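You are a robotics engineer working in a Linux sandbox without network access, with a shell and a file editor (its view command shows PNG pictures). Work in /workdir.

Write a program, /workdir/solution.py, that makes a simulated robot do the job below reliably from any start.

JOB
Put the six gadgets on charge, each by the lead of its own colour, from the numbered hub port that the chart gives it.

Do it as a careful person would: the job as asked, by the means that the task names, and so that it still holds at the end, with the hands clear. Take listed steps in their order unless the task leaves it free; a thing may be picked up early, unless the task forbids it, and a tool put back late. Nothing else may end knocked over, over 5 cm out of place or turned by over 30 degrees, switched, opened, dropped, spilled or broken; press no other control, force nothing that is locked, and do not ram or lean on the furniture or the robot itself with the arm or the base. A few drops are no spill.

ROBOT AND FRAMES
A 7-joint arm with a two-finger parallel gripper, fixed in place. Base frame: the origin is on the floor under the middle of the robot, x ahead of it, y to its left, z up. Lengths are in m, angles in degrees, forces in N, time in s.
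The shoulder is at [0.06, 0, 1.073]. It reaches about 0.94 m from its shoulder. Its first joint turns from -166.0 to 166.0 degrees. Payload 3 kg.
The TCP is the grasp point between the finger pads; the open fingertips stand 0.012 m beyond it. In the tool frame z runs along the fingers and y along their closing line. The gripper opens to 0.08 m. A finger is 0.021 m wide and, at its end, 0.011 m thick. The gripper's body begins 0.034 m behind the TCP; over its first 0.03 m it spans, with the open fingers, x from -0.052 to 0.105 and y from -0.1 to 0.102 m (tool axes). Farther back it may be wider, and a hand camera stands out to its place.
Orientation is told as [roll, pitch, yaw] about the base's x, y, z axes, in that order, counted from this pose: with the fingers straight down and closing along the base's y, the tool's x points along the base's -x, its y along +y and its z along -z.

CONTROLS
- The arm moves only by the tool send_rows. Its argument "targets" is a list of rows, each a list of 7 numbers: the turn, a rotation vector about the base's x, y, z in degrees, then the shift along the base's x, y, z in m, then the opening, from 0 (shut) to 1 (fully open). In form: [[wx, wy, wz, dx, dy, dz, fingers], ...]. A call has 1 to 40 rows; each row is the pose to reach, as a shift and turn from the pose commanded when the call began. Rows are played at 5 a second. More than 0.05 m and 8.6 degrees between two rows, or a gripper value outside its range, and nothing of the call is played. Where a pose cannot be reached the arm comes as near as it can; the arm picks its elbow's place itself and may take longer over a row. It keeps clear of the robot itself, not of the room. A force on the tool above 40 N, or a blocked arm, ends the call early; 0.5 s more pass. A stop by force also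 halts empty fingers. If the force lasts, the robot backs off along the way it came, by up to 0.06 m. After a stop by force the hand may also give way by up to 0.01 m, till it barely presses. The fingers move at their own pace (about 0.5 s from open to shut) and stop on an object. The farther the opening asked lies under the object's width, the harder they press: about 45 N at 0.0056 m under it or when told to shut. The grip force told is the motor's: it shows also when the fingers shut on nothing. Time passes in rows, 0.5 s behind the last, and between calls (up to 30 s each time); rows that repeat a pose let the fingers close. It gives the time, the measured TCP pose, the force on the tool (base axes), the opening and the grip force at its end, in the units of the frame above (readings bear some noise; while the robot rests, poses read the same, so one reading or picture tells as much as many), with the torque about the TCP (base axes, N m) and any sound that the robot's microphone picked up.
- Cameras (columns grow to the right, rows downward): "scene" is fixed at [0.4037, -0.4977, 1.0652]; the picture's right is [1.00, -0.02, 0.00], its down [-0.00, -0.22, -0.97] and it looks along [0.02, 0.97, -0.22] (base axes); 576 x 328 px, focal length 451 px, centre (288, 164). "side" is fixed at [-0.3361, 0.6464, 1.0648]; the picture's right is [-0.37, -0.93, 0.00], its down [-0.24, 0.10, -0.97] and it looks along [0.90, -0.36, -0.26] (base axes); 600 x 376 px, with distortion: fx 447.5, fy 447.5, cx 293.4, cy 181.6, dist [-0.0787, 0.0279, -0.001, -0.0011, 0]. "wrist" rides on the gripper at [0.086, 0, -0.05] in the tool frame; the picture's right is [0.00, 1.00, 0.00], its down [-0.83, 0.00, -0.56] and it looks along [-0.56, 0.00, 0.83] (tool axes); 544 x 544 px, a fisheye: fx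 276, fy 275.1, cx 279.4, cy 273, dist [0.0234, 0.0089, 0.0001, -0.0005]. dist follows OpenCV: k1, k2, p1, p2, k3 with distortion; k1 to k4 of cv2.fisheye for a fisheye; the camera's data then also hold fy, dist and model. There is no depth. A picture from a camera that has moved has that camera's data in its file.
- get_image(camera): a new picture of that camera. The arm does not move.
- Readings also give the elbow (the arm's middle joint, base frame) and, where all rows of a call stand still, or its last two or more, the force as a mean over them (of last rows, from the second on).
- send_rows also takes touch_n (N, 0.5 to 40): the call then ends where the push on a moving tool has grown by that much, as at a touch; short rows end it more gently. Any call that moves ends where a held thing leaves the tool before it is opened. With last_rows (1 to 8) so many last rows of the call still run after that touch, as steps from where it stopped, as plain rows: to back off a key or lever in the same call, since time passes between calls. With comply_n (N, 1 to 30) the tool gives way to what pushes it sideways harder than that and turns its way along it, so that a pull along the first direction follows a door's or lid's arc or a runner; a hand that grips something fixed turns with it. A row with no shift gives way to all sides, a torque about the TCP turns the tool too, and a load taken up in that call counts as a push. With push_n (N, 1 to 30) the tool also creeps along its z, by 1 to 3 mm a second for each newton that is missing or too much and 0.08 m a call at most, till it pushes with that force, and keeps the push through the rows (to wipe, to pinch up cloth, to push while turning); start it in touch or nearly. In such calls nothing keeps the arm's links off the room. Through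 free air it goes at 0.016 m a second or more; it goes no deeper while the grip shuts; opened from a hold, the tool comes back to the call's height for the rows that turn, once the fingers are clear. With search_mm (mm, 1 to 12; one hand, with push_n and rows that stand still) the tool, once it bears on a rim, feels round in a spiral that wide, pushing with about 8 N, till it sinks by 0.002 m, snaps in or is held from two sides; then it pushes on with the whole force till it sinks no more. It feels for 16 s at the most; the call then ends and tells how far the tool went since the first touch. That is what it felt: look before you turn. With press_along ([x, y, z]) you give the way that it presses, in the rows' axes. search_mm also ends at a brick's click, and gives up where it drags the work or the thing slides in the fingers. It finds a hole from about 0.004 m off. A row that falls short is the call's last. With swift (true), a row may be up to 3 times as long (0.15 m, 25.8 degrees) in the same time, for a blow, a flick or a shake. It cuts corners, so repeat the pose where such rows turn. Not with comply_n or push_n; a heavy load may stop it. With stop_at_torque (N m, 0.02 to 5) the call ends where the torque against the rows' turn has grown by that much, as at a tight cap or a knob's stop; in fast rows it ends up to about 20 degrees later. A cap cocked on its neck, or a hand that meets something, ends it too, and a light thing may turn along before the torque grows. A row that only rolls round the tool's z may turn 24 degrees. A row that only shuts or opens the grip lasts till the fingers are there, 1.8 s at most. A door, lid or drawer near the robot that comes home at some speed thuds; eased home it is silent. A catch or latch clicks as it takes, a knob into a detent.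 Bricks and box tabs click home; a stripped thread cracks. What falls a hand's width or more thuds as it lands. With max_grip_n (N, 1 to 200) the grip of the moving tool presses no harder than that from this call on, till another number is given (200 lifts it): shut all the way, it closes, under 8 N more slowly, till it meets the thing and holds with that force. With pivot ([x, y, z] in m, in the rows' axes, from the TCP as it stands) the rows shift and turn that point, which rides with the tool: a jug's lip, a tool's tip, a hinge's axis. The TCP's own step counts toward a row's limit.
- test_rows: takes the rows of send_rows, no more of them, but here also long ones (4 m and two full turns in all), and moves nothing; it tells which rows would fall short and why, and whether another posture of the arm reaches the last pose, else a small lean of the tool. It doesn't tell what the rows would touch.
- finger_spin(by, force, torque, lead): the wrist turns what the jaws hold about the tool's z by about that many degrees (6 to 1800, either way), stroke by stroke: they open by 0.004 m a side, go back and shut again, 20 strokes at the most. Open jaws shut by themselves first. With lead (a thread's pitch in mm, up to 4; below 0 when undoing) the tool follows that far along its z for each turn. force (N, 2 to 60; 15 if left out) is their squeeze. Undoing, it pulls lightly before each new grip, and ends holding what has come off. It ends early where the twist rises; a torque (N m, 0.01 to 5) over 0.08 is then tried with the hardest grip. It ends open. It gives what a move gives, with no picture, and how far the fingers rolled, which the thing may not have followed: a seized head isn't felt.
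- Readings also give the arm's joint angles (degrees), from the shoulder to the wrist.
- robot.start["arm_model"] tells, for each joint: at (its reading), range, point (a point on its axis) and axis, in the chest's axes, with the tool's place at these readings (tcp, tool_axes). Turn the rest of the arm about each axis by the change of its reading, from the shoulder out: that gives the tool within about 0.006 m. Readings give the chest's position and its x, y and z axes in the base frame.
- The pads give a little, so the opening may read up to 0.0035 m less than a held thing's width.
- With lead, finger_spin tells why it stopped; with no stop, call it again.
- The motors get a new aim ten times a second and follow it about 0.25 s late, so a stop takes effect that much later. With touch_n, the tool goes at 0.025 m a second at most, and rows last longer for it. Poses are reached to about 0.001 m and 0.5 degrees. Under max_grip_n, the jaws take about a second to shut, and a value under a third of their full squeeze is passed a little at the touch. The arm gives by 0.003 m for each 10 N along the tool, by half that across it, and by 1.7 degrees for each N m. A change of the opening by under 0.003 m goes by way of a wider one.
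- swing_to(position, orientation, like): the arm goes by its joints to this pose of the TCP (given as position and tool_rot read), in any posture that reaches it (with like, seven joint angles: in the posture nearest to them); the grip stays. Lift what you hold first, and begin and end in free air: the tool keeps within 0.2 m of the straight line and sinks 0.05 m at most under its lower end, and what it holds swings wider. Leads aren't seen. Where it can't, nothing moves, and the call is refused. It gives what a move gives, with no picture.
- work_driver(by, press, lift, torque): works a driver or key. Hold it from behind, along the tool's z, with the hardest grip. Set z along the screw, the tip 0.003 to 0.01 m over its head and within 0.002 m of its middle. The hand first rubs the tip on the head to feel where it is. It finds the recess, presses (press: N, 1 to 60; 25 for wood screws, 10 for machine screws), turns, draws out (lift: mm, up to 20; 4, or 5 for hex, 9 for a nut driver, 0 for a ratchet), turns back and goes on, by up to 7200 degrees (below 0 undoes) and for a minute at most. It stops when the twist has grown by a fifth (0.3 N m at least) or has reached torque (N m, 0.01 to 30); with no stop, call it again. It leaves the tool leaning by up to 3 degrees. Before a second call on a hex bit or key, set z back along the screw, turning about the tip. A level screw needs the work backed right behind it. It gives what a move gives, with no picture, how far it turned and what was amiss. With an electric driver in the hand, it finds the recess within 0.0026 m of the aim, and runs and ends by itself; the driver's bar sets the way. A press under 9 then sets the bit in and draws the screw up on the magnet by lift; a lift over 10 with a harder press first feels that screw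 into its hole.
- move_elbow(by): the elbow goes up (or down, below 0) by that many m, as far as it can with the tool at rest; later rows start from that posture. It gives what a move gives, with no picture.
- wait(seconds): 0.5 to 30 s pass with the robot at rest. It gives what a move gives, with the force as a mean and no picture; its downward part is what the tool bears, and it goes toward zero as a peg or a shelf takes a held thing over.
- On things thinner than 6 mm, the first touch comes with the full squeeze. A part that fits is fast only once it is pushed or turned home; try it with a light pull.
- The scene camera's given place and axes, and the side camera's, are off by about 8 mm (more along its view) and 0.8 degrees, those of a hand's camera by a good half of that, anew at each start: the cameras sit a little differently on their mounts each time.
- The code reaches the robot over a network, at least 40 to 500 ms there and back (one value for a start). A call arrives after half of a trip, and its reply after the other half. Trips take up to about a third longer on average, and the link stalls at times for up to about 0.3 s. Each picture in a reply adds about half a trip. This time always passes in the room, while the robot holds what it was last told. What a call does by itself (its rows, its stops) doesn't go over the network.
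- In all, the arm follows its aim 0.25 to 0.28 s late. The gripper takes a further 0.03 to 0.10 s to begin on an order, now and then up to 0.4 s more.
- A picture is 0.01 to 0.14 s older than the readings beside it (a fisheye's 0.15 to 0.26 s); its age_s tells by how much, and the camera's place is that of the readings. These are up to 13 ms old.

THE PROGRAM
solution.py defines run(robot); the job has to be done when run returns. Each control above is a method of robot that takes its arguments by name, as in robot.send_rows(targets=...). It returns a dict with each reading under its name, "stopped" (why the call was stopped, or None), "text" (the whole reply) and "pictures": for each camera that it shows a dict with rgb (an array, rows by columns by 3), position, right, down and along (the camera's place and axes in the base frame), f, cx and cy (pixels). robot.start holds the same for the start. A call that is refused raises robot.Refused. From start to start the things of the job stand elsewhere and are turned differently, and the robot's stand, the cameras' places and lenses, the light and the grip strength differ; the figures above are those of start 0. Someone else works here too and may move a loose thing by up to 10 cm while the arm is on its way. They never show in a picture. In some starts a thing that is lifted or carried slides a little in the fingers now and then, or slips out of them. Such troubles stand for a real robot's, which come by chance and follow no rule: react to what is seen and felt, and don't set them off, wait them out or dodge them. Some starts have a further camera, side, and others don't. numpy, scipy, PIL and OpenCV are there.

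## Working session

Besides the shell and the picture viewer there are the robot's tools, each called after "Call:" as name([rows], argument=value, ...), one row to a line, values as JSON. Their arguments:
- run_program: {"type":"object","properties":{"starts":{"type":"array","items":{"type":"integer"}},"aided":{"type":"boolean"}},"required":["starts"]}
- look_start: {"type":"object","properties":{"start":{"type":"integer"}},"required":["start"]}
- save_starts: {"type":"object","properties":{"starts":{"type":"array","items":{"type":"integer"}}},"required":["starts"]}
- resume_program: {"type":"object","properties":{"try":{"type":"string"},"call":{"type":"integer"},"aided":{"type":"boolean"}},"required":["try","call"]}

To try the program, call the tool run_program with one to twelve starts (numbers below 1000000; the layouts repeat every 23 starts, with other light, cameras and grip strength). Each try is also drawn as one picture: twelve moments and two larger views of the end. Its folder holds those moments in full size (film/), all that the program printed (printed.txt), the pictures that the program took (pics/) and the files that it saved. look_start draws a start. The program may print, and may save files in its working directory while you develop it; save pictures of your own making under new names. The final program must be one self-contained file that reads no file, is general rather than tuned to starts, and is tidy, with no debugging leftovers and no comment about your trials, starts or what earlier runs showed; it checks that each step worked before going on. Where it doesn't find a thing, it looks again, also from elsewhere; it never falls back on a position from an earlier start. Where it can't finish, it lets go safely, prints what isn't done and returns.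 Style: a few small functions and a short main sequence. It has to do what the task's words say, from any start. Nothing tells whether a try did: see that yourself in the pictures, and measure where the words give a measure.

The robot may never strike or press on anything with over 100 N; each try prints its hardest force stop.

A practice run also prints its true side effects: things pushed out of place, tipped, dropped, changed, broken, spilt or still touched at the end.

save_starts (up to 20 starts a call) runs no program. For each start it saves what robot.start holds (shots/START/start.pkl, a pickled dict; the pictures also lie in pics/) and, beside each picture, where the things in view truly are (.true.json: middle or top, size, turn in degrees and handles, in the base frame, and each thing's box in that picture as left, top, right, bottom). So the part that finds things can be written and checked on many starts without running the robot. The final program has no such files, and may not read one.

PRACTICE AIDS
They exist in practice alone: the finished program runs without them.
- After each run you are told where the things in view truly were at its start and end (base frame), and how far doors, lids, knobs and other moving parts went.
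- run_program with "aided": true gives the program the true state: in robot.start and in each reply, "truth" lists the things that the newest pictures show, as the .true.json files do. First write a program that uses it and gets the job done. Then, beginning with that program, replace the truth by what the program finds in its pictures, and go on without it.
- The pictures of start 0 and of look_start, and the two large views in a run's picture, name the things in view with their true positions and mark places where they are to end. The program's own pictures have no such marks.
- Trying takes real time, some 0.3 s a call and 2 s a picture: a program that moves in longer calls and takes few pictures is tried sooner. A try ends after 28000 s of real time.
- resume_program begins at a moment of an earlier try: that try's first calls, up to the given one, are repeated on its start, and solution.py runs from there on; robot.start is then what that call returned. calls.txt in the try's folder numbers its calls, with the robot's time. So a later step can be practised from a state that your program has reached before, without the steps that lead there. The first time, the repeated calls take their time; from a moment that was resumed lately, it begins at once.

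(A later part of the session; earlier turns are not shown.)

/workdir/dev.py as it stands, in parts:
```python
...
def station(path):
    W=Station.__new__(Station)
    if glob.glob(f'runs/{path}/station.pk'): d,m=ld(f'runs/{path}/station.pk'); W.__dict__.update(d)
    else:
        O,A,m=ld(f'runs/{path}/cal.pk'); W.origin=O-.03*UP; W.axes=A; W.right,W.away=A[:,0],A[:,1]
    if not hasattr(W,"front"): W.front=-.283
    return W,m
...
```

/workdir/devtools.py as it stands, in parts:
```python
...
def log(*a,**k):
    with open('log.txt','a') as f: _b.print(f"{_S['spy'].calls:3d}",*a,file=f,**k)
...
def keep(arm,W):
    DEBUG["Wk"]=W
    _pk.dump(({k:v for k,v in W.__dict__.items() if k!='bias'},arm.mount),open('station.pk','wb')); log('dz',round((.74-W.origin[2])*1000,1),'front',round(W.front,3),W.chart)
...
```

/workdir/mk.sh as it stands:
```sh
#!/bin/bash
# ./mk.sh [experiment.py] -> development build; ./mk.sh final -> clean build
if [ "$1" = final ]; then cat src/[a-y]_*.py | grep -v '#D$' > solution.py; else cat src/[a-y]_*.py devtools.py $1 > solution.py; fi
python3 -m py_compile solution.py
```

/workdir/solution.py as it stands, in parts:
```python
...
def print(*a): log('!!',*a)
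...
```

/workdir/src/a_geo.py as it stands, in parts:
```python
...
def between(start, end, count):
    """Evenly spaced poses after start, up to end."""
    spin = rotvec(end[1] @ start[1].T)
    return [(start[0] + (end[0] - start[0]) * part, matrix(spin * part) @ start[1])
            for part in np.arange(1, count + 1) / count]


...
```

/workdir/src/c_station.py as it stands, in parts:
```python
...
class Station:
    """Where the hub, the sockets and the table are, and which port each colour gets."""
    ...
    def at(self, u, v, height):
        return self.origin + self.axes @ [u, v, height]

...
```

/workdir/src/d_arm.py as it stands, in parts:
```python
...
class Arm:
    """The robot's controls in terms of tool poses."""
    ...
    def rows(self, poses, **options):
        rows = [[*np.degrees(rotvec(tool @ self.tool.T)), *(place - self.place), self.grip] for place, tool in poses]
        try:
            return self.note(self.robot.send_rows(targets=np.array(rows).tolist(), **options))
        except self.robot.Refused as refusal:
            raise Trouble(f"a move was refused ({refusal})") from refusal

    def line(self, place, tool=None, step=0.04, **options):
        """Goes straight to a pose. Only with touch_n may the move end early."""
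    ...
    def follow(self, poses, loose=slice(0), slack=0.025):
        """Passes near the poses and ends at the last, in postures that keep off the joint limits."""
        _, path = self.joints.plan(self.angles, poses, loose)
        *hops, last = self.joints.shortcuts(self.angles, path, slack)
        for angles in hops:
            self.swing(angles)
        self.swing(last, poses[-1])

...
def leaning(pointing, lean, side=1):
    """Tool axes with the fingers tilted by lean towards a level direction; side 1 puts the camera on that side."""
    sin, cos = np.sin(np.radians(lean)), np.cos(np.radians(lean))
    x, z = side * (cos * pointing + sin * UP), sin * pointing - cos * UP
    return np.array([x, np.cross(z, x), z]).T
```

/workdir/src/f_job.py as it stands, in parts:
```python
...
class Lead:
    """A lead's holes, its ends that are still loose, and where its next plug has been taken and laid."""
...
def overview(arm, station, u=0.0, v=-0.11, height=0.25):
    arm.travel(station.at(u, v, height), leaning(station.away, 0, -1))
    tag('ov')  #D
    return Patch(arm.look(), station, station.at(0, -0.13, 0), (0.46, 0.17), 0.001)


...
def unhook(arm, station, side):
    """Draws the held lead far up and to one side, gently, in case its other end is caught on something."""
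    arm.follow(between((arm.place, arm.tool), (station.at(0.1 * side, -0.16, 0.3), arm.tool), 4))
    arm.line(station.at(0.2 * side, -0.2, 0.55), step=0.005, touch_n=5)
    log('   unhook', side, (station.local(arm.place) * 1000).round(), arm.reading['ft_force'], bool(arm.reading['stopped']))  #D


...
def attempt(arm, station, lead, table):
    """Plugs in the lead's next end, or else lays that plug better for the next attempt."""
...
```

Call:
run_program(starts=[252,233,236,231], aided=true)

```text
start 252: the program ran to its end; ended at 202 s after 115 calls; force stops 0; side effects: charge blue usb is still touched; picture: runs/037_start252/film.png
truly, at the start (base frame, m): charging lead middle [0.481, -0.226, 0.742]; hub plug middle [0.586, -0.199, 0.744], turned -89.0 degrees; gadget plug middle [0.585, -0.251, 0.744], turned -89.0 degrees; charging lead middle [0.506, 0.161, 0.742]; hub plug middle [0.608, 0.125, 0.744], turned -123.0 degrees; gadget plug middle [0.579, 0.082, 0.744], turned -123.0 degrees; charging lead middle [0.44, -0.387, 0.742]; hub plug middle [0.531, -0.327, 0.744], turned -71.0 degrees; gadget plug middle [0.547, -0.377, 0.744], turned -71.0 degrees; charging lead middle [0.412, -0.105, 0.742]; hub plug middle [0.479, -0.02, 0.744], turned -52.0 degrees; gadget plug middle [0.51, -0.061, 0.744], turned -52.0 degrees; charging lead middle [0.474, -0.091, 0.746]; hub plug middle [0.58, -0.079, 0.744], turned -98.0 degrees; gadget plug middle [0.572, -0.131, 0.744], turned -98.0 degrees; charging lead middle [0.496, -0.36, 0.747]
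truly, at the end (base frame, m): charging lead middle [0.481, -0.229, 0.742]; hub plug middle [0.586, -0.202, 0.744], turned -84.0 degrees; gadget plug middle [0.585, -0.251, 0.744], turned -89.0 degrees; charging lead middle [0.535, 0.013, 1.074]; hub plug middle [0.505, -0.006, 1.175], turned 91.0 degrees; gadget plug middle [0.526, 0.013, 0.889], turned 3.0 degrees; charging lead middle [0.44, -0.387, 0.742]; hub plug middle [0.531, -0.327, 0.744], turned -71.0 degrees; gadget plug middle [0.547, -0.377, 0.744], turned -71.0 degrees; charging lead middle [0.412, -0.105, 0.742]; hub plug middle [0.479, -0.02, 0.744], turned -52.0 degrees; gadget plug middle [0.51, -0.061, 0.744], turned -52.0 degrees; charging lead middle [0.475, -0.094, 0.746]; hub plug middle [0.582, -0.088, 0.744], turned -97.0 degrees; gadget plug middle [0.572, -0.131, 0.744], turned -98.0 degrees; charging lead middle [0.496, -0.36, 0.747]

start 233: the program ran to its end; ended at 474 s after 253 calls; force stops 0; side effects: none; picture: runs/037_start233/film.png
truly, at the start (base frame, m): charging lead middle [0.478, 0.214, 0.742]; hub plug middle [0.485, 0.322, 0.744], turned -18.0 degrees; gadget plug middle [0.535, 0.305, 0.744], turned -18.0 degrees; charging lead middle [0.3, 0.363, 0.745]; hub plug middle [0.311, 0.474, 0.744], turned -16.0 degrees; gadget plug middle [0.359, 0.45, 0.744], turned -20.0 degrees; charging lead middle [0.677, 0.095, 0.742]; hub plug middle [0.738, 0.184, 0.744], turned -48.0 degrees; gadget plug middle [0.772, 0.145, 0.744], turned -48.0 degrees; charging lead middle [0.335, 0.356, 0.743]; hub plug middle [0.421, 0.42, 0.744], turned -70.0 degrees; gadget plug middle [0.442, 0.372, 0.744], turned -66.0 degrees; charging lead middle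 [0.5, 0.279, 0.746]; hub plug middle [0.561, 0.368, 0.744], turned -51.0 degrees; gadget plug middle [0.593, 0.327, 0.744], turned -51.0 degrees; charging lead middle [0.532, 0.118, 0.742]
truly, at the end (base frame, m): charging lead middle [0.478, 0.213, 0.742]; hub plug middle [0.485, 0.322, 0.744], turned -18.0 degrees; gadget plug middle [0.536, 0.304, 0.744], turned -21.0 degrees; charging lead middle [0.3, 0.363, 0.745]; hub plug middle [0.311, 0.474, 0.744], turned -16.0 degrees; gadget plug middle [0.359, 0.45, 0.744], turned -20.0 degrees; charging lead middle [0.676, 0.091, 0.742]; hub plug middle [0.741, 0.168, 0.744], turned -60.0 degrees; gadget plug middle [0.772, 0.145, 0.744], turned -48.0 degrees; charging lead middle [0.335, 0.356, 0.743]; hub plug middle [0.421, 0.42, 0.744], turned -69.0 degrees; gadget plug middle [0.442, 0.372, 0.744], turned -66.0 degrees; charging lead middle [0.804, 0.279, 0.842]; hub plug middle [0.735, 0.29, 0.778], turned 135.0 degrees; gadget plug middle [0.786, 0.33, 0.851], turned -45.0 degrees; charging lead middle [0.524, 0.114, 0.742]

start 236: the program ran to its end; ended at 485 s after 244 calls; force stops 0; side effects: none; picture: runs/037_start236/film.png
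truly, at the start (base frame, m): charging lead middle [0.465, 0.35, 0.743]; hub plug middle [0.507, 0.458, 0.744], turned -32.0 degrees; gadget plug middle [0.535, 0.417, 0.744], turned -28.0 degrees; charging lead middle [0.302, 0.634, 0.742]; hub plug middle [0.327, 0.74, 0.744], turned -27.0 degrees; gadget plug middle [0.373, 0.715, 0.744], turned -27.0 degrees; charging lead middle [0.611, 0.194, 0.742]; hub plug middle [0.669, 0.286, 0.744], turned -46.0 degrees; gadget plug middle [0.704, 0.248, 0.744], turned -46.0 degrees; charging lead middle [0.258, 0.449, 0.742]; hub plug middle [0.319, 0.538, 0.744], turned -48.0 degrees; gadget plug middle [0.353, 0.498, 0.744], turned -48.0 degrees; charging lead middle [0.356, 0.457, 0.742]; hub plug middle [0.424, 0.544, 0.744], turned -55.0 degrees; gadget plug middle [0.453, 0.501, 0.744], turned -55.0 degrees; charging lead middle [0.485, 0.296, 0.743]
truly, at the end (base frame, m): charging lead middle [0.465, 0.349, 0.743]; hub plug middle [0.508, 0.455, 0.744], turned -28.0 degrees; gadget plug middle [0.535, 0.417, 0.744], turned -28.0 degrees; charging lead middle [0.426, 0.67, 0.877]; hub plug middle [0.452, 0.643, 0.778], turned 135.0 degrees; gadget plug middle [0.493, 0.695, 0.901], turned 135.0 degrees; charging lead middle [0.611, 0.194, 0.742]; hub plug middle [0.669, 0.286, 0.744], turned -46.0 degrees; gadget plug middle [0.704, 0.248, 0.744], turned -46.0 degrees; charging lead middle [0.253, 0.444, 0.742]; hub plug middle [0.31, 0.526, 0.744], turned -56.0 degrees; gadget plug middle [0.353, 0.498, 0.744], turned -49.0 degrees; charging lead middle [0.359, 0.455, 0.742]; hub plug middle [0.426, 0.543, 0.744], turned -49.0 degrees; gadget plug middle [0.454, 0.5, 0.744], turned -54.0 degrees; charging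 lead middle [0.485, 0.296, 0.743]

start 231: the program ran to its end; ended at 1055 s after 547 calls; force stops 0; side effects: none; picture: runs/037_start231/film.png
truly, at the start (base frame, m): charging lead middle [0.409, 0.28, 0.742]; hub plug middle [0.482, 0.361, 0.744], turned -57.0 degrees; gadget plug middle [0.51, 0.317, 0.744], turned -57.0 degrees; charging lead middle [0.133, 0.487, 0.742]; hub plug middle [0.213, 0.56, 0.744], turned -62.0 degrees; gadget plug middle [0.237, 0.514, 0.744], turned -62.0 degrees; charging lead middle [0.535, 0.115, 0.743]; hub plug middle [0.631, 0.169, 0.744], turned -69.0 degrees; gadget plug middle [0.639, 0.119, 0.744], turned -74.0 degrees; charging lead middle [0.285, 0.285, 0.743]; hub plug middle [0.324, 0.386, 0.744], turned -34.0 degrees; gadget plug middle [0.366, 0.356, 0.744], turned -35.0 degrees; charging lead middle [0.345, 0.317, 0.742]; hub plug middle [0.383, 0.418, 0.744], turned -35.0 degrees; gadget plug middle [0.426, 0.388, 0.744], turned -35.0 degrees; charging lead middle [0.515, 0.126, 0.744]
truly, at the end (base frame, m): charging lead middle [0.457, 0.25, 0.742]; hub plug middle [0.484, 0.363, 0.744], turned -18.0 degrees; gadget plug middle [0.516, 0.328, 0.744], turned -19.0 degrees; charging lead middle [0.133, 0.487, 0.742]; hub plug middle [0.213, 0.56, 0.744], turned -62.0 degrees; gadget plug middle [0.237, 0.514, 0.744], turned -62.0 degrees; charging lead middle [0.533, 0.133, 0.742]; hub plug middle [0.641, 0.161, 0.744], turned -83.0 degrees; gadget plug middle [0.633, 0.135, 0.744], turned -76.0 degrees; charging lead middle [0.395, 0.232, 0.744]; hub plug middle [0.354, 0.351, 0.744], turned 8.0 degrees; gadget plug middle [0.457, 0.318, 0.744], turned -9.0 degrees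; charging lead middle [0.426, 0.288, 0.744]; hub plug middle [0.389, 0.399, 0.744], turned 5.0 degrees; gadget plug middle [0.456, 0.385, 0.744], turned 12.0 degrees; charging lead middle [0.637, 0.311, 0.881]
```

```bash
cd /workdir; tail -25 runs/037_start252/log.txt | cut -c1-200; for s in 233 236 231; do echo $s; grep -v "pair\|tap \[\|see \|UNLIKE" runs/037_start$s/log.txt | grep "unhook\|!!\|STOP\|REFUSED\|==\|push\|pull\|\['" | cut -c1-150; done
```

```text
 95 ['gadget']
 95 == forced 1
105    pull out [0.2 0.4 1. ] 0.0149
106     HEARD pop
110 !! blue lead: the arm fell short
110 Traceback (most recent call last):
  File "solution.py", line 1279, in run
    try: globals().get('experiment',_run)(Spy(robot))
         ~~~~~~~~~~~~~~~~~~~~~~~~~~~~~~~~^^^^^^^^^^^^
  File "solution.py", line 1294, in experiment
    attempt(arm,station,lead,overview(arm,station)); log([e.name for e in lead.loose])
    ~~~~~~~^^^^^^^^^^^^^^^^^^^^^^^^^^^^^^^^^^^^^^^^
  File "solution.py", line 1286, in attempt
    return _attempt(arm,*a)
  File "solution.py", line 1155, in attempt
    restage(arm, station, lead, table)
    ~~~~~~~^^^^^^^^^^^^^^^^^^^^^^^^^^^
  File "solution.py", line 985, in restage
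    lay_down(arm, station, lead, table)
    ~~~~~~~~^^^^^^^^^^^^^^^^^^^^^^^^^^^
  File "solution.py", line 959, in lay_down
    raise Trouble("there is no room to lay the plug")
<run_path>.Trouble: there is no room to lay the plug

110 END t 201.6
233
 44     REFUSED swing_to it found no way there; nothing moved [ 40. -16.   6. 141.  86.  -2.  44.] [ 25. -18.   7. 145.  57.  11.   3.]
 59     push [  0.8  -1.2 -11. ] snap 0.0146 1.7
 62 == forced 0
 73    pull out [-0.4 -0.5  1.2] 0.0149
 77    unhook 1 [ 201. -198.  548.] [-0.3, -0.2, -0.8] False
 91     push [ 0.8 -1.1 -8.2] snap 0.0148 0.8
 94 ['gadget']
 94 == forced 1
105    pull out [ 0.6 -1.8 -0.9] 0.0148
110    unhook -1 [-199. -201.  551.] [0.3, 0.0, -0.4] False
126     push [ 0.7 -1.6 -9.6] snap 0.0148 1.7
129 ['gadget']
129 == forced 2
140    pull out [ 0.6  0.4 -0. ] 0.0148
144    unhook 0 [  -0. -199.  549.] [0.1, -0.8, -0.1] False
158     push [ 0.6 -0.8 -9.3] snap 0.0148 -0.2
161 ['gadget']
181 == white gadget 1 t 352.2
207 == white gadget 2 t 395.0
234     push [-0.  -0.3 -8.2] snap 0.0115 2.6
236
 56     push [ 0.4  0.2 -8.2] snap 0.0152 -0.6
 59 == forced 0
 70    pull out [1.2 0.2 0.7] 0.0149
 75    unhook 1 [ 199. -200.  550.] [-0.3, 0.4, 0.2] False
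 89     push [ 0.8 -1.  -9.1] snap 0.0149 1.3
 92 ['gadget']
 92 == forced 1
103    pull out [0.2 0.1 0.6] 0.0149
108    unhook -1 [-200. -199.  550.] [0.3, 0.5, 0.0] False
121     push [ 0.6  0.2 -7.4] snap 0.0149 0.4
124 ['gadget']
124 == forced 2
135    pull out [0.2 0.2 1.2] 0.0147
140    unhook 0 [  -2. -200.  550.] [-0.4, 0.7, -0.7] False
153     push [ 1.2 -0.2 -8. ] snap 0.0147 0.7
156 ['gadget']
176 == blue gadget 1 t 362.2
201 == blue gadget 2 t 406.6
226     push [ 0.2  1.1 -7.7] snap 0.0119 2.2
231
 74     push [-1.1  3.8 -7.7]  0.0149 -3.4
 75     push [-0.9  4.9 -9.1] snap 0.0149 0.0
 78 == forced 0
 93    pull out [-1.8  1.3  0.5] 0.0153
 98    unhook 1 [ 200. -200.  550.] [0.2, 0.3, 0.2] False
118     push [ -1.4   0.9 -10.1] snap 0.0152 1.7
121 ['gadget']
121 == forced 1
136    pull out [-0.1 -1.5 -1.4] 0.0149
140     REFUSED send_rows row 1 steps farther than a row can; noth [  38.  -16.   29.  120.  164.  -33. -145.] []
140 !! black lead: a move was refused (row 1 steps farther than a row can; nothing moved)
140     REFUSED swing_to it found no way there; nothing moved [  38.  -16.   29.  120.  164.  -33. -145.] [  40.  -19.   39.  151.   91.  -12. -105.]
141     REFUSED swing_to it found no way there; nothing moved [  44.  -17.   30.  136.  123.  -23. -121.] [  40.  -19.   39.  151.   91.  -12. -105.]
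143     REFUSED swing_to it found no way there; nothing moved [  38.  -19.   40.  150.   96.  -12. -111.] [ 27. -14.  36. 162.  -0.  -5. -71.]
151 ['hub', 'gadget']
151 == forced 2
177 ['hub', 'gadget']
199 == black hub 1 t 403.1
226 == black hub 2 t 452.7
253 == black hub 3 t 505.4
285 == black hub 4 t 568.6
313 == black hub 5 t 617.3
340 == black hub 6 t 670.2
362 == black hub 7 t 709.0
389 == black hub 8 t 757.8
410 == black hub 9 t 796.2
431 == black hub 10 t 835.3
457 == black hub 11 t 885.3
488     push [ -0.7  -0.9 -10.5] snap 0.0147 1.4
497 == black gadget 12 t 966.2
523     push [-1.3 -1.  -8.2] snap 0.0121 2.3
```

```bash
cd /workdir; python3 - <<'E'
def rep(p,a,b):
    s=open(p).read(); assert s.count(a)==1,(s.count(a),a); open(p,'w').write(s.replace(a,b))
f='src/f_job.py'
rep(f,'''    arm.follow(between((arm.place, arm.tool), (station.at(0.1 * side, -0.16, 0.3), arm.tool), 4))
    arm.line(station.at(0.2 * side, -0.2, 0.55), step=0.005, touch_n=5)
''','''    start = station.at(0.12 * side, -0.14, 0.33), leaning(station.away, 0, -1)
    arm.follow(between((arm.place, arm.tool), start, 5))
    arm.rows(between((arm.place, arm.tool), (station.at(0.17 * side, -0.16, 0.56), arm.tool), 40), touch_n=5)
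''')
rep(f,'''bool(arm.reading['stopped']))  #D''','''bool(arm.reading['stopped']), arm.angles)  #D''')
E
cat > exp.py <<'E'
def experiment(robot):
    arm=Arm(robot); station=Station(arm); keep(arm,station)
    lead=Lead(['blue','white','green','black'][START%4],station)
    for k in range(6):
        if len(lead.loose)==2: attempt(arm,station,lead,overview(arm,station))
    for k in range(3):
        lead.pulls=k+1; lead.taken=[np.zeros(3)]*6; log('== forced',k)
        attempt(arm,station,lead,None if len(lead.loose)==1 else overview(arm,station)); log([e.name for e in lead.loose])
E
./mk.sh exp.py
```

```text
(no output)
```

Call:
run_program(starts=[252,231,43], aided=true)

```text
start 252: the program ran to its end; ended at 303 s after 171 calls; force stops 0; side effects: none; picture: runs/038_start252/film.png
truly, at the start (base frame, m): charging lead middle [0.481, -0.226, 0.742]; hub plug middle [0.586, -0.199, 0.744], turned -89.0 degrees; gadget plug middle [0.585, -0.251, 0.744], turned -89.0 degrees; charging lead middle [0.506, 0.161, 0.742]; hub plug middle [0.608, 0.125, 0.744], turned -123.0 degrees; gadget plug middle [0.579, 0.082, 0.744], turned -123.0 degrees; charging lead middle [0.44, -0.387, 0.742]; hub plug middle [0.531, -0.327, 0.744], turned -71.0 degrees; gadget plug middle [0.547, -0.377, 0.744], turned -71.0 degrees; charging lead middle [0.412, -0.105, 0.742]; hub plug middle [0.479, -0.02, 0.744], turned -52.0 degrees; gadget plug middle [0.51, -0.061, 0.744], turned -52.0 degrees; charging lead middle [0.474, -0.091, 0.746]; hub plug middle [0.58, -0.079, 0.744], turned -98.0 degrees; gadget plug middle [0.572, -0.131, 0.744], turned -98.0 degrees; charging lead middle [0.496, -0.36, 0.747]
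truly, at the end (base frame, m): charging lead middle [0.48, -0.228, 0.742]; hub plug middle [0.586, -0.199, 0.744], turned -89.0 degrees; gadget plug middle [0.584, -0.265, 0.744], turned -96.0 degrees; charging lead middle [0.651, 0.048, 0.764]; hub plug middle [0.675, -0.015, 0.778], turned 90.0 degrees; gadget plug middle [0.516, 0.009, 0.744], turned 113.0 degrees; charging lead middle [0.44, -0.387, 0.742]; hub plug middle [0.531, -0.327, 0.744], turned -71.0 degrees; gadget plug middle [0.547, -0.377, 0.744], turned -71.0 degrees; charging lead middle [0.412, -0.105, 0.742]; hub plug middle [0.479, -0.02, 0.744], turned -52.0 degrees; gadget plug middle [0.51, -0.061, 0.744], turned -52.0 degrees; charging lead middle [0.474, -0.092, 0.746]; hub plug middle [0.579, -0.091, 0.744], turned -104.0 degrees; gadget plug middle [0.572, -0.131, 0.744], turned -98.0 degrees; charging lead middle [0.496, -0.36, 0.747]

start 231: the program ran to its end; ended at 332 s after 148 calls; force stops 0; side effects: none; picture: runs/038_start231/film.png
truly, at the start (base frame, m): charging lead middle [0.409, 0.28, 0.742]; hub plug middle [0.482, 0.361, 0.744], turned -57.0 degrees; gadget plug middle [0.51, 0.317, 0.744], turned -57.0 degrees; charging lead middle [0.133, 0.487, 0.742]; hub plug middle [0.213, 0.56, 0.744], turned -62.0 degrees; gadget plug middle [0.237, 0.514, 0.744], turned -62.0 degrees; charging lead middle [0.535, 0.115, 0.743]; hub plug middle [0.631, 0.169, 0.744], turned -69.0 degrees; gadget plug middle [0.639, 0.119, 0.744], turned -74.0 degrees; charging lead middle [0.285, 0.285, 0.743]; hub plug middle [0.324, 0.386, 0.744], turned -34.0 degrees; gadget plug middle [0.366, 0.356, 0.744], turned -35.0 degrees; charging lead middle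 [0.345, 0.317, 0.742]; hub plug middle [0.383, 0.418, 0.744], turned -35.0 degrees; gadget plug middle [0.426, 0.388, 0.744], turned -35.0 degrees; charging lead middle [0.515, 0.126, 0.744]
truly, at the end (base frame, m): charging lead middle [0.408, 0.282, 0.742]; hub plug middle [0.48, 0.363, 0.744], turned -61.0 degrees; gadget plug middle [0.51, 0.318, 0.744], turned -54.0 degrees; charging lead middle [0.133, 0.487, 0.742]; hub plug middle [0.213, 0.56, 0.744], turned -62.0 degrees; gadget plug middle [0.237, 0.514, 0.744], turned -62.0 degrees; charging lead middle [0.522, 0.184, 0.758]; hub plug middle [0.631, 0.181, 0.748], turned 84.0 degrees; gadget plug middle [0.613, 0.146, 0.747], turned -24.0 degrees; charging lead middle [0.285, 0.285, 0.743]; hub plug middle [0.324, 0.386, 0.744], turned -34.0 degrees; gadget plug middle [0.366, 0.356, 0.744], turned -35.0 degrees; charging lead middle [0.345, 0.317, 0.742]; hub plug middle [0.383, 0.418, 0.744], turned -35.0 degrees; gadget plug middle [0.425, 0.388, 0.744], turned -35.0 degrees; charging lead middle [0.617, 0.322, 0.779]

start 43: the program ran to its end; ended at 295 s after 142 calls; force stops 0; side effects: none; picture: runs/038_start43/film.png
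truly, at the start (base frame, m): charging lead middle [0.546, 0.118, 0.742]; hub plug middle [0.589, 0.217, 0.744], turned -37.0 degrees; gadget plug middle [0.63, 0.185, 0.744], turned -37.0 degrees; charging lead middle [0.323, 0.438, 0.742]; hub plug middle [0.404, 0.509, 0.744], turned -62.0 degrees; gadget plug middle [0.428, 0.463, 0.744], turned -62.0 degrees; charging lead middle [0.607, -0.052, 0.742]; hub plug middle [0.666, 0.038, 0.744], turned -47.0 degrees; gadget plug middle [0.701, 0.0, 0.744], turned -47.0 degrees; charging lead middle [0.383, 0.216, 0.742]; hub plug middle [0.397, 0.323, 0.744], turned -21.0 degrees; gadget plug middle [0.445, 0.304, 0.744], turned -21.0 degrees; charging lead middle [0.478, 0.227, 0.742]; hub plug middle [0.542, 0.315, 0.744], turned -50.0 degrees; gadget plug middle [0.575, 0.275, 0.744], turned -50.0 degrees; charging lead middle [0.591, 0.062, 0.742]
truly, at the end (base frame, m): charging lead middle [0.542, 0.12, 0.742]; hub plug middle [0.559, 0.234, 0.744], turned -22.0 degrees; gadget plug middle [0.628, 0.187, 0.744], turned -36.0 degrees; charging lead middle [0.323, 0.438, 0.742]; hub plug middle [0.404, 0.509, 0.744], turned -62.0 degrees; gadget plug middle [0.428, 0.463, 0.744], turned -62.0 degrees; charging lead middle [0.607, -0.052, 0.742]; hub plug middle [0.666, 0.038, 0.744], turned -47.0 degrees; gadget plug middle [0.701, 0.0, 0.744], turned -47.0 degrees; charging lead middle [0.383, 0.216, 0.742]; hub plug middle [0.397, 0.323, 0.744], turned -21.0 degrees; gadget plug middle [0.445, 0.304, 0.744], turned -21.0 degrees; charging lead middle [0.477, 0.229, 0.742]; hub plug middle [0.542, 0.315, 0.744], turned -50.0 degrees; gadget plug middle [0.562, 0.288, 0.744], turned -40.0 degrees;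 charging lead middle [0.712, 0.196, 0.77]
```

```bash
cd /workdir; for s in 252 231 43; do echo $s; grep "unhook\|!!\|STOP\|REFUSED\|push\|\['\|Trace" runs/038_start$s/log.txt | cut -c1-150; done; grep -v "pair\|see \|UNLIKE" runs/037_start231/log.txt | awk '$1>=140 && $1<=490' | grep "plug\|took\|spot\|topple" | cut -c1-120
```

```text
252
  1     REFUSED swing_to it found no way there; nothing moved [-54. -45.   9. 161.   7.  69. -54.] [-32. -51.  31. 147.  24.  81. -32.]
 25   see ['(-293,-71) d-32 w14 s0.67', '(-249,-100) d-32 w10 s0.67']
 29     pair [['(-293,-70) d-34 w15 s0.85'], ['(-293,-70) d-34 w15 s0.87']]
 43     REFUSED swing_to it found no way there; nothing moved [ -20.  -42.   32.  164.   63.   12. -102.] [   2.  -26.   11.  159.  126.   -6. -114.]
 44     REFUSED swing_to it found no way there; nothing moved [  -9.  -34.   22.  162.   95.    3. -109.] [   2.  -26.   11.  159.  126.   -6. -114.]
 46     REFUSED swing_to it found no way there; nothing moved [   0.  -26.   12.  158.  129.   -6. -118.] [  28.   14.  -24.  131.  139.    7. -132.]
 58     push [-0.7 -0.  -9.8] snap 0.0149 0.7
 71    unhook 1 [ 169. -161.  560.] [-0.4, 0.2, -0.2] False [ 32.7  29.3 -94.9  78.3  30.  102.5 -55.7]
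 76     REFUSED swing_to it found no way there; nothing moved [ -10.  -37.   22.  163.   89.    3. -100.] [   1.  -27.   12.  160.  121.   -6. -108.]
 78     REFUSED swing_to it found no way there; nothing moved [   3.  -26.   10.  158.  128.   -7. -118.] [  28.   14.  -24.  131.  139.    7. -131.]
 90     push [-0.3 -0.5 -9.8] snap 0.0148 -0.2
 99 ['gadget']
110    unhook -1 [-170. -161.  560.] [0.1, -0.2, 0.4] False [ 21.2 -17.3 -16.6 102.9  -4.9  93.8   5.2]
115     REFUSED swing_to it found no way there; nothing moved [  -4.  -28.   18.  162.  116.   -4. -102.] [  27.   13.  -24.  131.  138.    6. -131.]
127     push [-0.1  0.3 -6.9] snap 0.0151 -0.4
130 ['gadget']
141    unhook 0 [  -1. -160.  560.] [1.3, -0.6, -0.5] False [ 16.  -13.3 -30.4  97.5  -6.7  94.1 -14.4]
145     REFUSED swing_to it found no way there; nothing moved [-12. -38.  24. 164.  87.   5. -95.] [  -1.  -27.   15.  161.  120.   -5. -106.]
147     REFUSED swing_to it found no way there; nothing moved [   2.  -26.   12.  159.  123.   -6. -111.] [  28.   14.  -24.  131.  139.    7. -131.]
159     push [-0.1  0.5 -7.8] snap 0.0148 2.0
162 ['gadget']
231
 21   see ['(157,-133) d11 w15 s0.83', '(208,-117) d19 w11 s0.81']
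 25     pair [['(157,-132) d11 w15 s0.88'], ['(157,-133) d13 w15 s0.91']]
 54     push [-0.4 -1.4 -9.7] snap 0.0151 -0.4
 68    unhook 1 [ 170. -160.  561.] [-0.1, 0.1, 0.2] False [ 41.2  -6.9 -16.9  92.1  -1.8  94.5 -20.9]
 84     push [-0.8  0.2 -9.5] snap 0.015 2.4
 87 ['gadget']
 98    unhook -1 [-170. -160.  560.] [0.8, 0.2, -0.5] False [62.2 -9.2  0.  95.1  0.1 94.3 17.2]
113     push [-1.  -0.1 -9.4] snap 0.015 0.7
116 ['gadget']
127    unhook 0 [   1. -160.  559.] [0.1, -0.4, -0.2] False [ 44.8 -13.4  -2.3  99.7  -0.6  93.5  -2.5]
145     push [-0.9 -0.7 -8.1] snap 0.0151 -0.6
148 ['gadget']
43
 21   see ['(139,-111) d-5 w15 s0.83', '(191,-114) d-5 w11 s0.81']
 25     pair [['(139,-111) d-5 w15 s0.89'], ['(139,-110) d-3 w15 s0.89']]
 52     push [ 0.5 -0.1 -9.7] snap 0.0146 0.5
 66    unhook 1 [ 170. -159.  559.] [0.9, 0.2, -0.5] False [ 29.8   8.8 -23.5  74.4   3.5  97.6 -37.8]
 81     push [ 0.  -0.6 -8.7] snap 0.0147 0.5
 84 ['gadget']
 95    unhook -1 [-170. -159.  561.] [-0.4, 0.5, 0.0] False [ 34.5 -13.3   8.6  99.4   2.2  93.8  -2.2]
110     push [ 0.4 -0.3 -8.2] snap 0.0148 -0.4
113 ['gadget']
124    unhook 0 [  -0. -160.  560.] [-0.5, 0.6, -0.4] False [ 37.4  -8.1 -11.1  93.9  -1.5  94.  -18.6]
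139     push [ 0.8 -1.1 -8. ] snap 0.0145 -0.3
142 ['gadget']
140    spot (-140,-190) d-2 w0 s0.00 
163   plug (-156,-125) d-43 w7 s0.85 lift 0.4 clutter 0.02 
169    took lean 0 skew 0 above -0.4 w 0.0073
170    spot (-185,-160) d-31 w0 s0.00 
174    topple 1
207   plug (-187,-156) d-24 w8 s0.85 lift 2.1 clutter 0.02 
212    took lean 0 skew 0 above -0.6 w 0.0072
213    spot (180,-160) d-90 w0 s0.00 trail
221    topple -1
230   plug (-141,-170) d3 w15 s0.81 lift 4.1 clutter 0.17 | [33. -3. -5.] yaw 10 tilt 90
240    took lean 45 skew -6 above 0.8 w 0.0077
241    spot (-160,-220) d3 w0 s0.00 
245    topple 1
261   plug (132,-172) d-73 w12 s0.85 lift 0.0 clutter 0.07 
267    took lean 0 skew 0 above 2.2 w 0.0121
268    spot (-245,-190) d90 w0 s0.00 trail
289   plug (61,-209) d-161 w14 s0.78 lift 3.5 clutter 0.45 
297    took lean 45 skew 0 above 2.7 w 0.0076
298    spot (-225,-160) d90 w0 s0.00 trail
307    topple 1
321   plug (58,-149) d-102 w11 s0.85 lift 3.9 clutter 0.25 
326    took lean 0 skew 0 above 4.8 w 0.0118
327    spot (-205,-190) d90 w0 s0.00 trail
344   plug (84,-158) d-134 w14 s0.79 lift 5.1 clutter 0.21 
352    took lean 45 skew 0 above 5.2 w 0.0079
353    spot (110,-220) d-127 w0 s0.00 
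357    topple 1
366   plug (99,-226) d-165 w14 s0.80 lift 5.1 clutter 0.0 
374    took lean 45 skew 0 above -0.3 w 0.0076
375    spot (295,-190) d-90 w0 s0.00 trail
383    topple -1
393   plug (301,-180) d-132 w15 s0.66 lift 2.2 clutter 0.34 
401    took lean 45 skew 0 above 1.2 w 0.0164
402    spot (345,-160) d-109 w0 s0.00 
414   plug (338,-154) d-129 w16 s0.60 lift 2.6 clutter 0.23 
422    took lean 45 skew 0 above -0.7 w 0.0162
423    spot (360,-120) d-104 w0 s0.00 
436   plug (356,-119) d-121 w15 s0.68 lift 3.9 clutter 0.13 
444    took lean 45 skew 0 above 0.1 w 0.0168
445    spot (155,-160) d-90 w0 s0.00 trail
461   plug (158,-162) d-123 w15 s0.85 lift 0.0 clutter 0.22 
469    took lean 45 skew 0 above 0.7 w 0.0148
```

```bash
cd /workdir && ./mk.sh final && wc -l solution.py && md5sum solution.py && grep -n -i -E "DEBUG|truth|\blog\(|\btag\b|#D|open\(|pickle|imwrite" solution.py; python3 -c "import ast;ast.parse(open('solution.py').read());print('ok')"; diff solution.py solution_033.py
```

```text
1199 solution.py
0a3c399fbb43a3971034abad723eac19  solution.py
142:    log = np.log(rgb + 6.0)
ok
759c759
<         self.loose, self.tries, self.pulls, self.was_whole = [HUB_END, GADGET_END], 0, 0, False
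---
>         self.loose, self.tries, self.was_whole = [HUB_END, GADGET_END], 0, False
1066c1066
<     lead.loose, lead.pulls = [HUB_END, GADGET_END], lead.pulls + 1
---
>     lead.loose = [HUB_END, GADGET_END]
1070,1076d1069
< def unhook(arm, station, side):
<     """Draws the held lead far up and to one side, gently, in case its other end is caught on something."""
<     start = station.at(0.12 * side, -0.14, 0.33), leaning(station.away, 0, -1)
<     arm.follow(between((arm.place, arm.tool), start, 5))
<     arm.rows(between((arm.place, arm.tool), (station.at(0.17 * side, -0.16, 0.56), arm.tool), 40), touch_n=5)
< 
< 
1107,1108d1099
<     if lead.pulls > 1:
<         unhook(arm, station, lead.pulls % 3 - 1)
```

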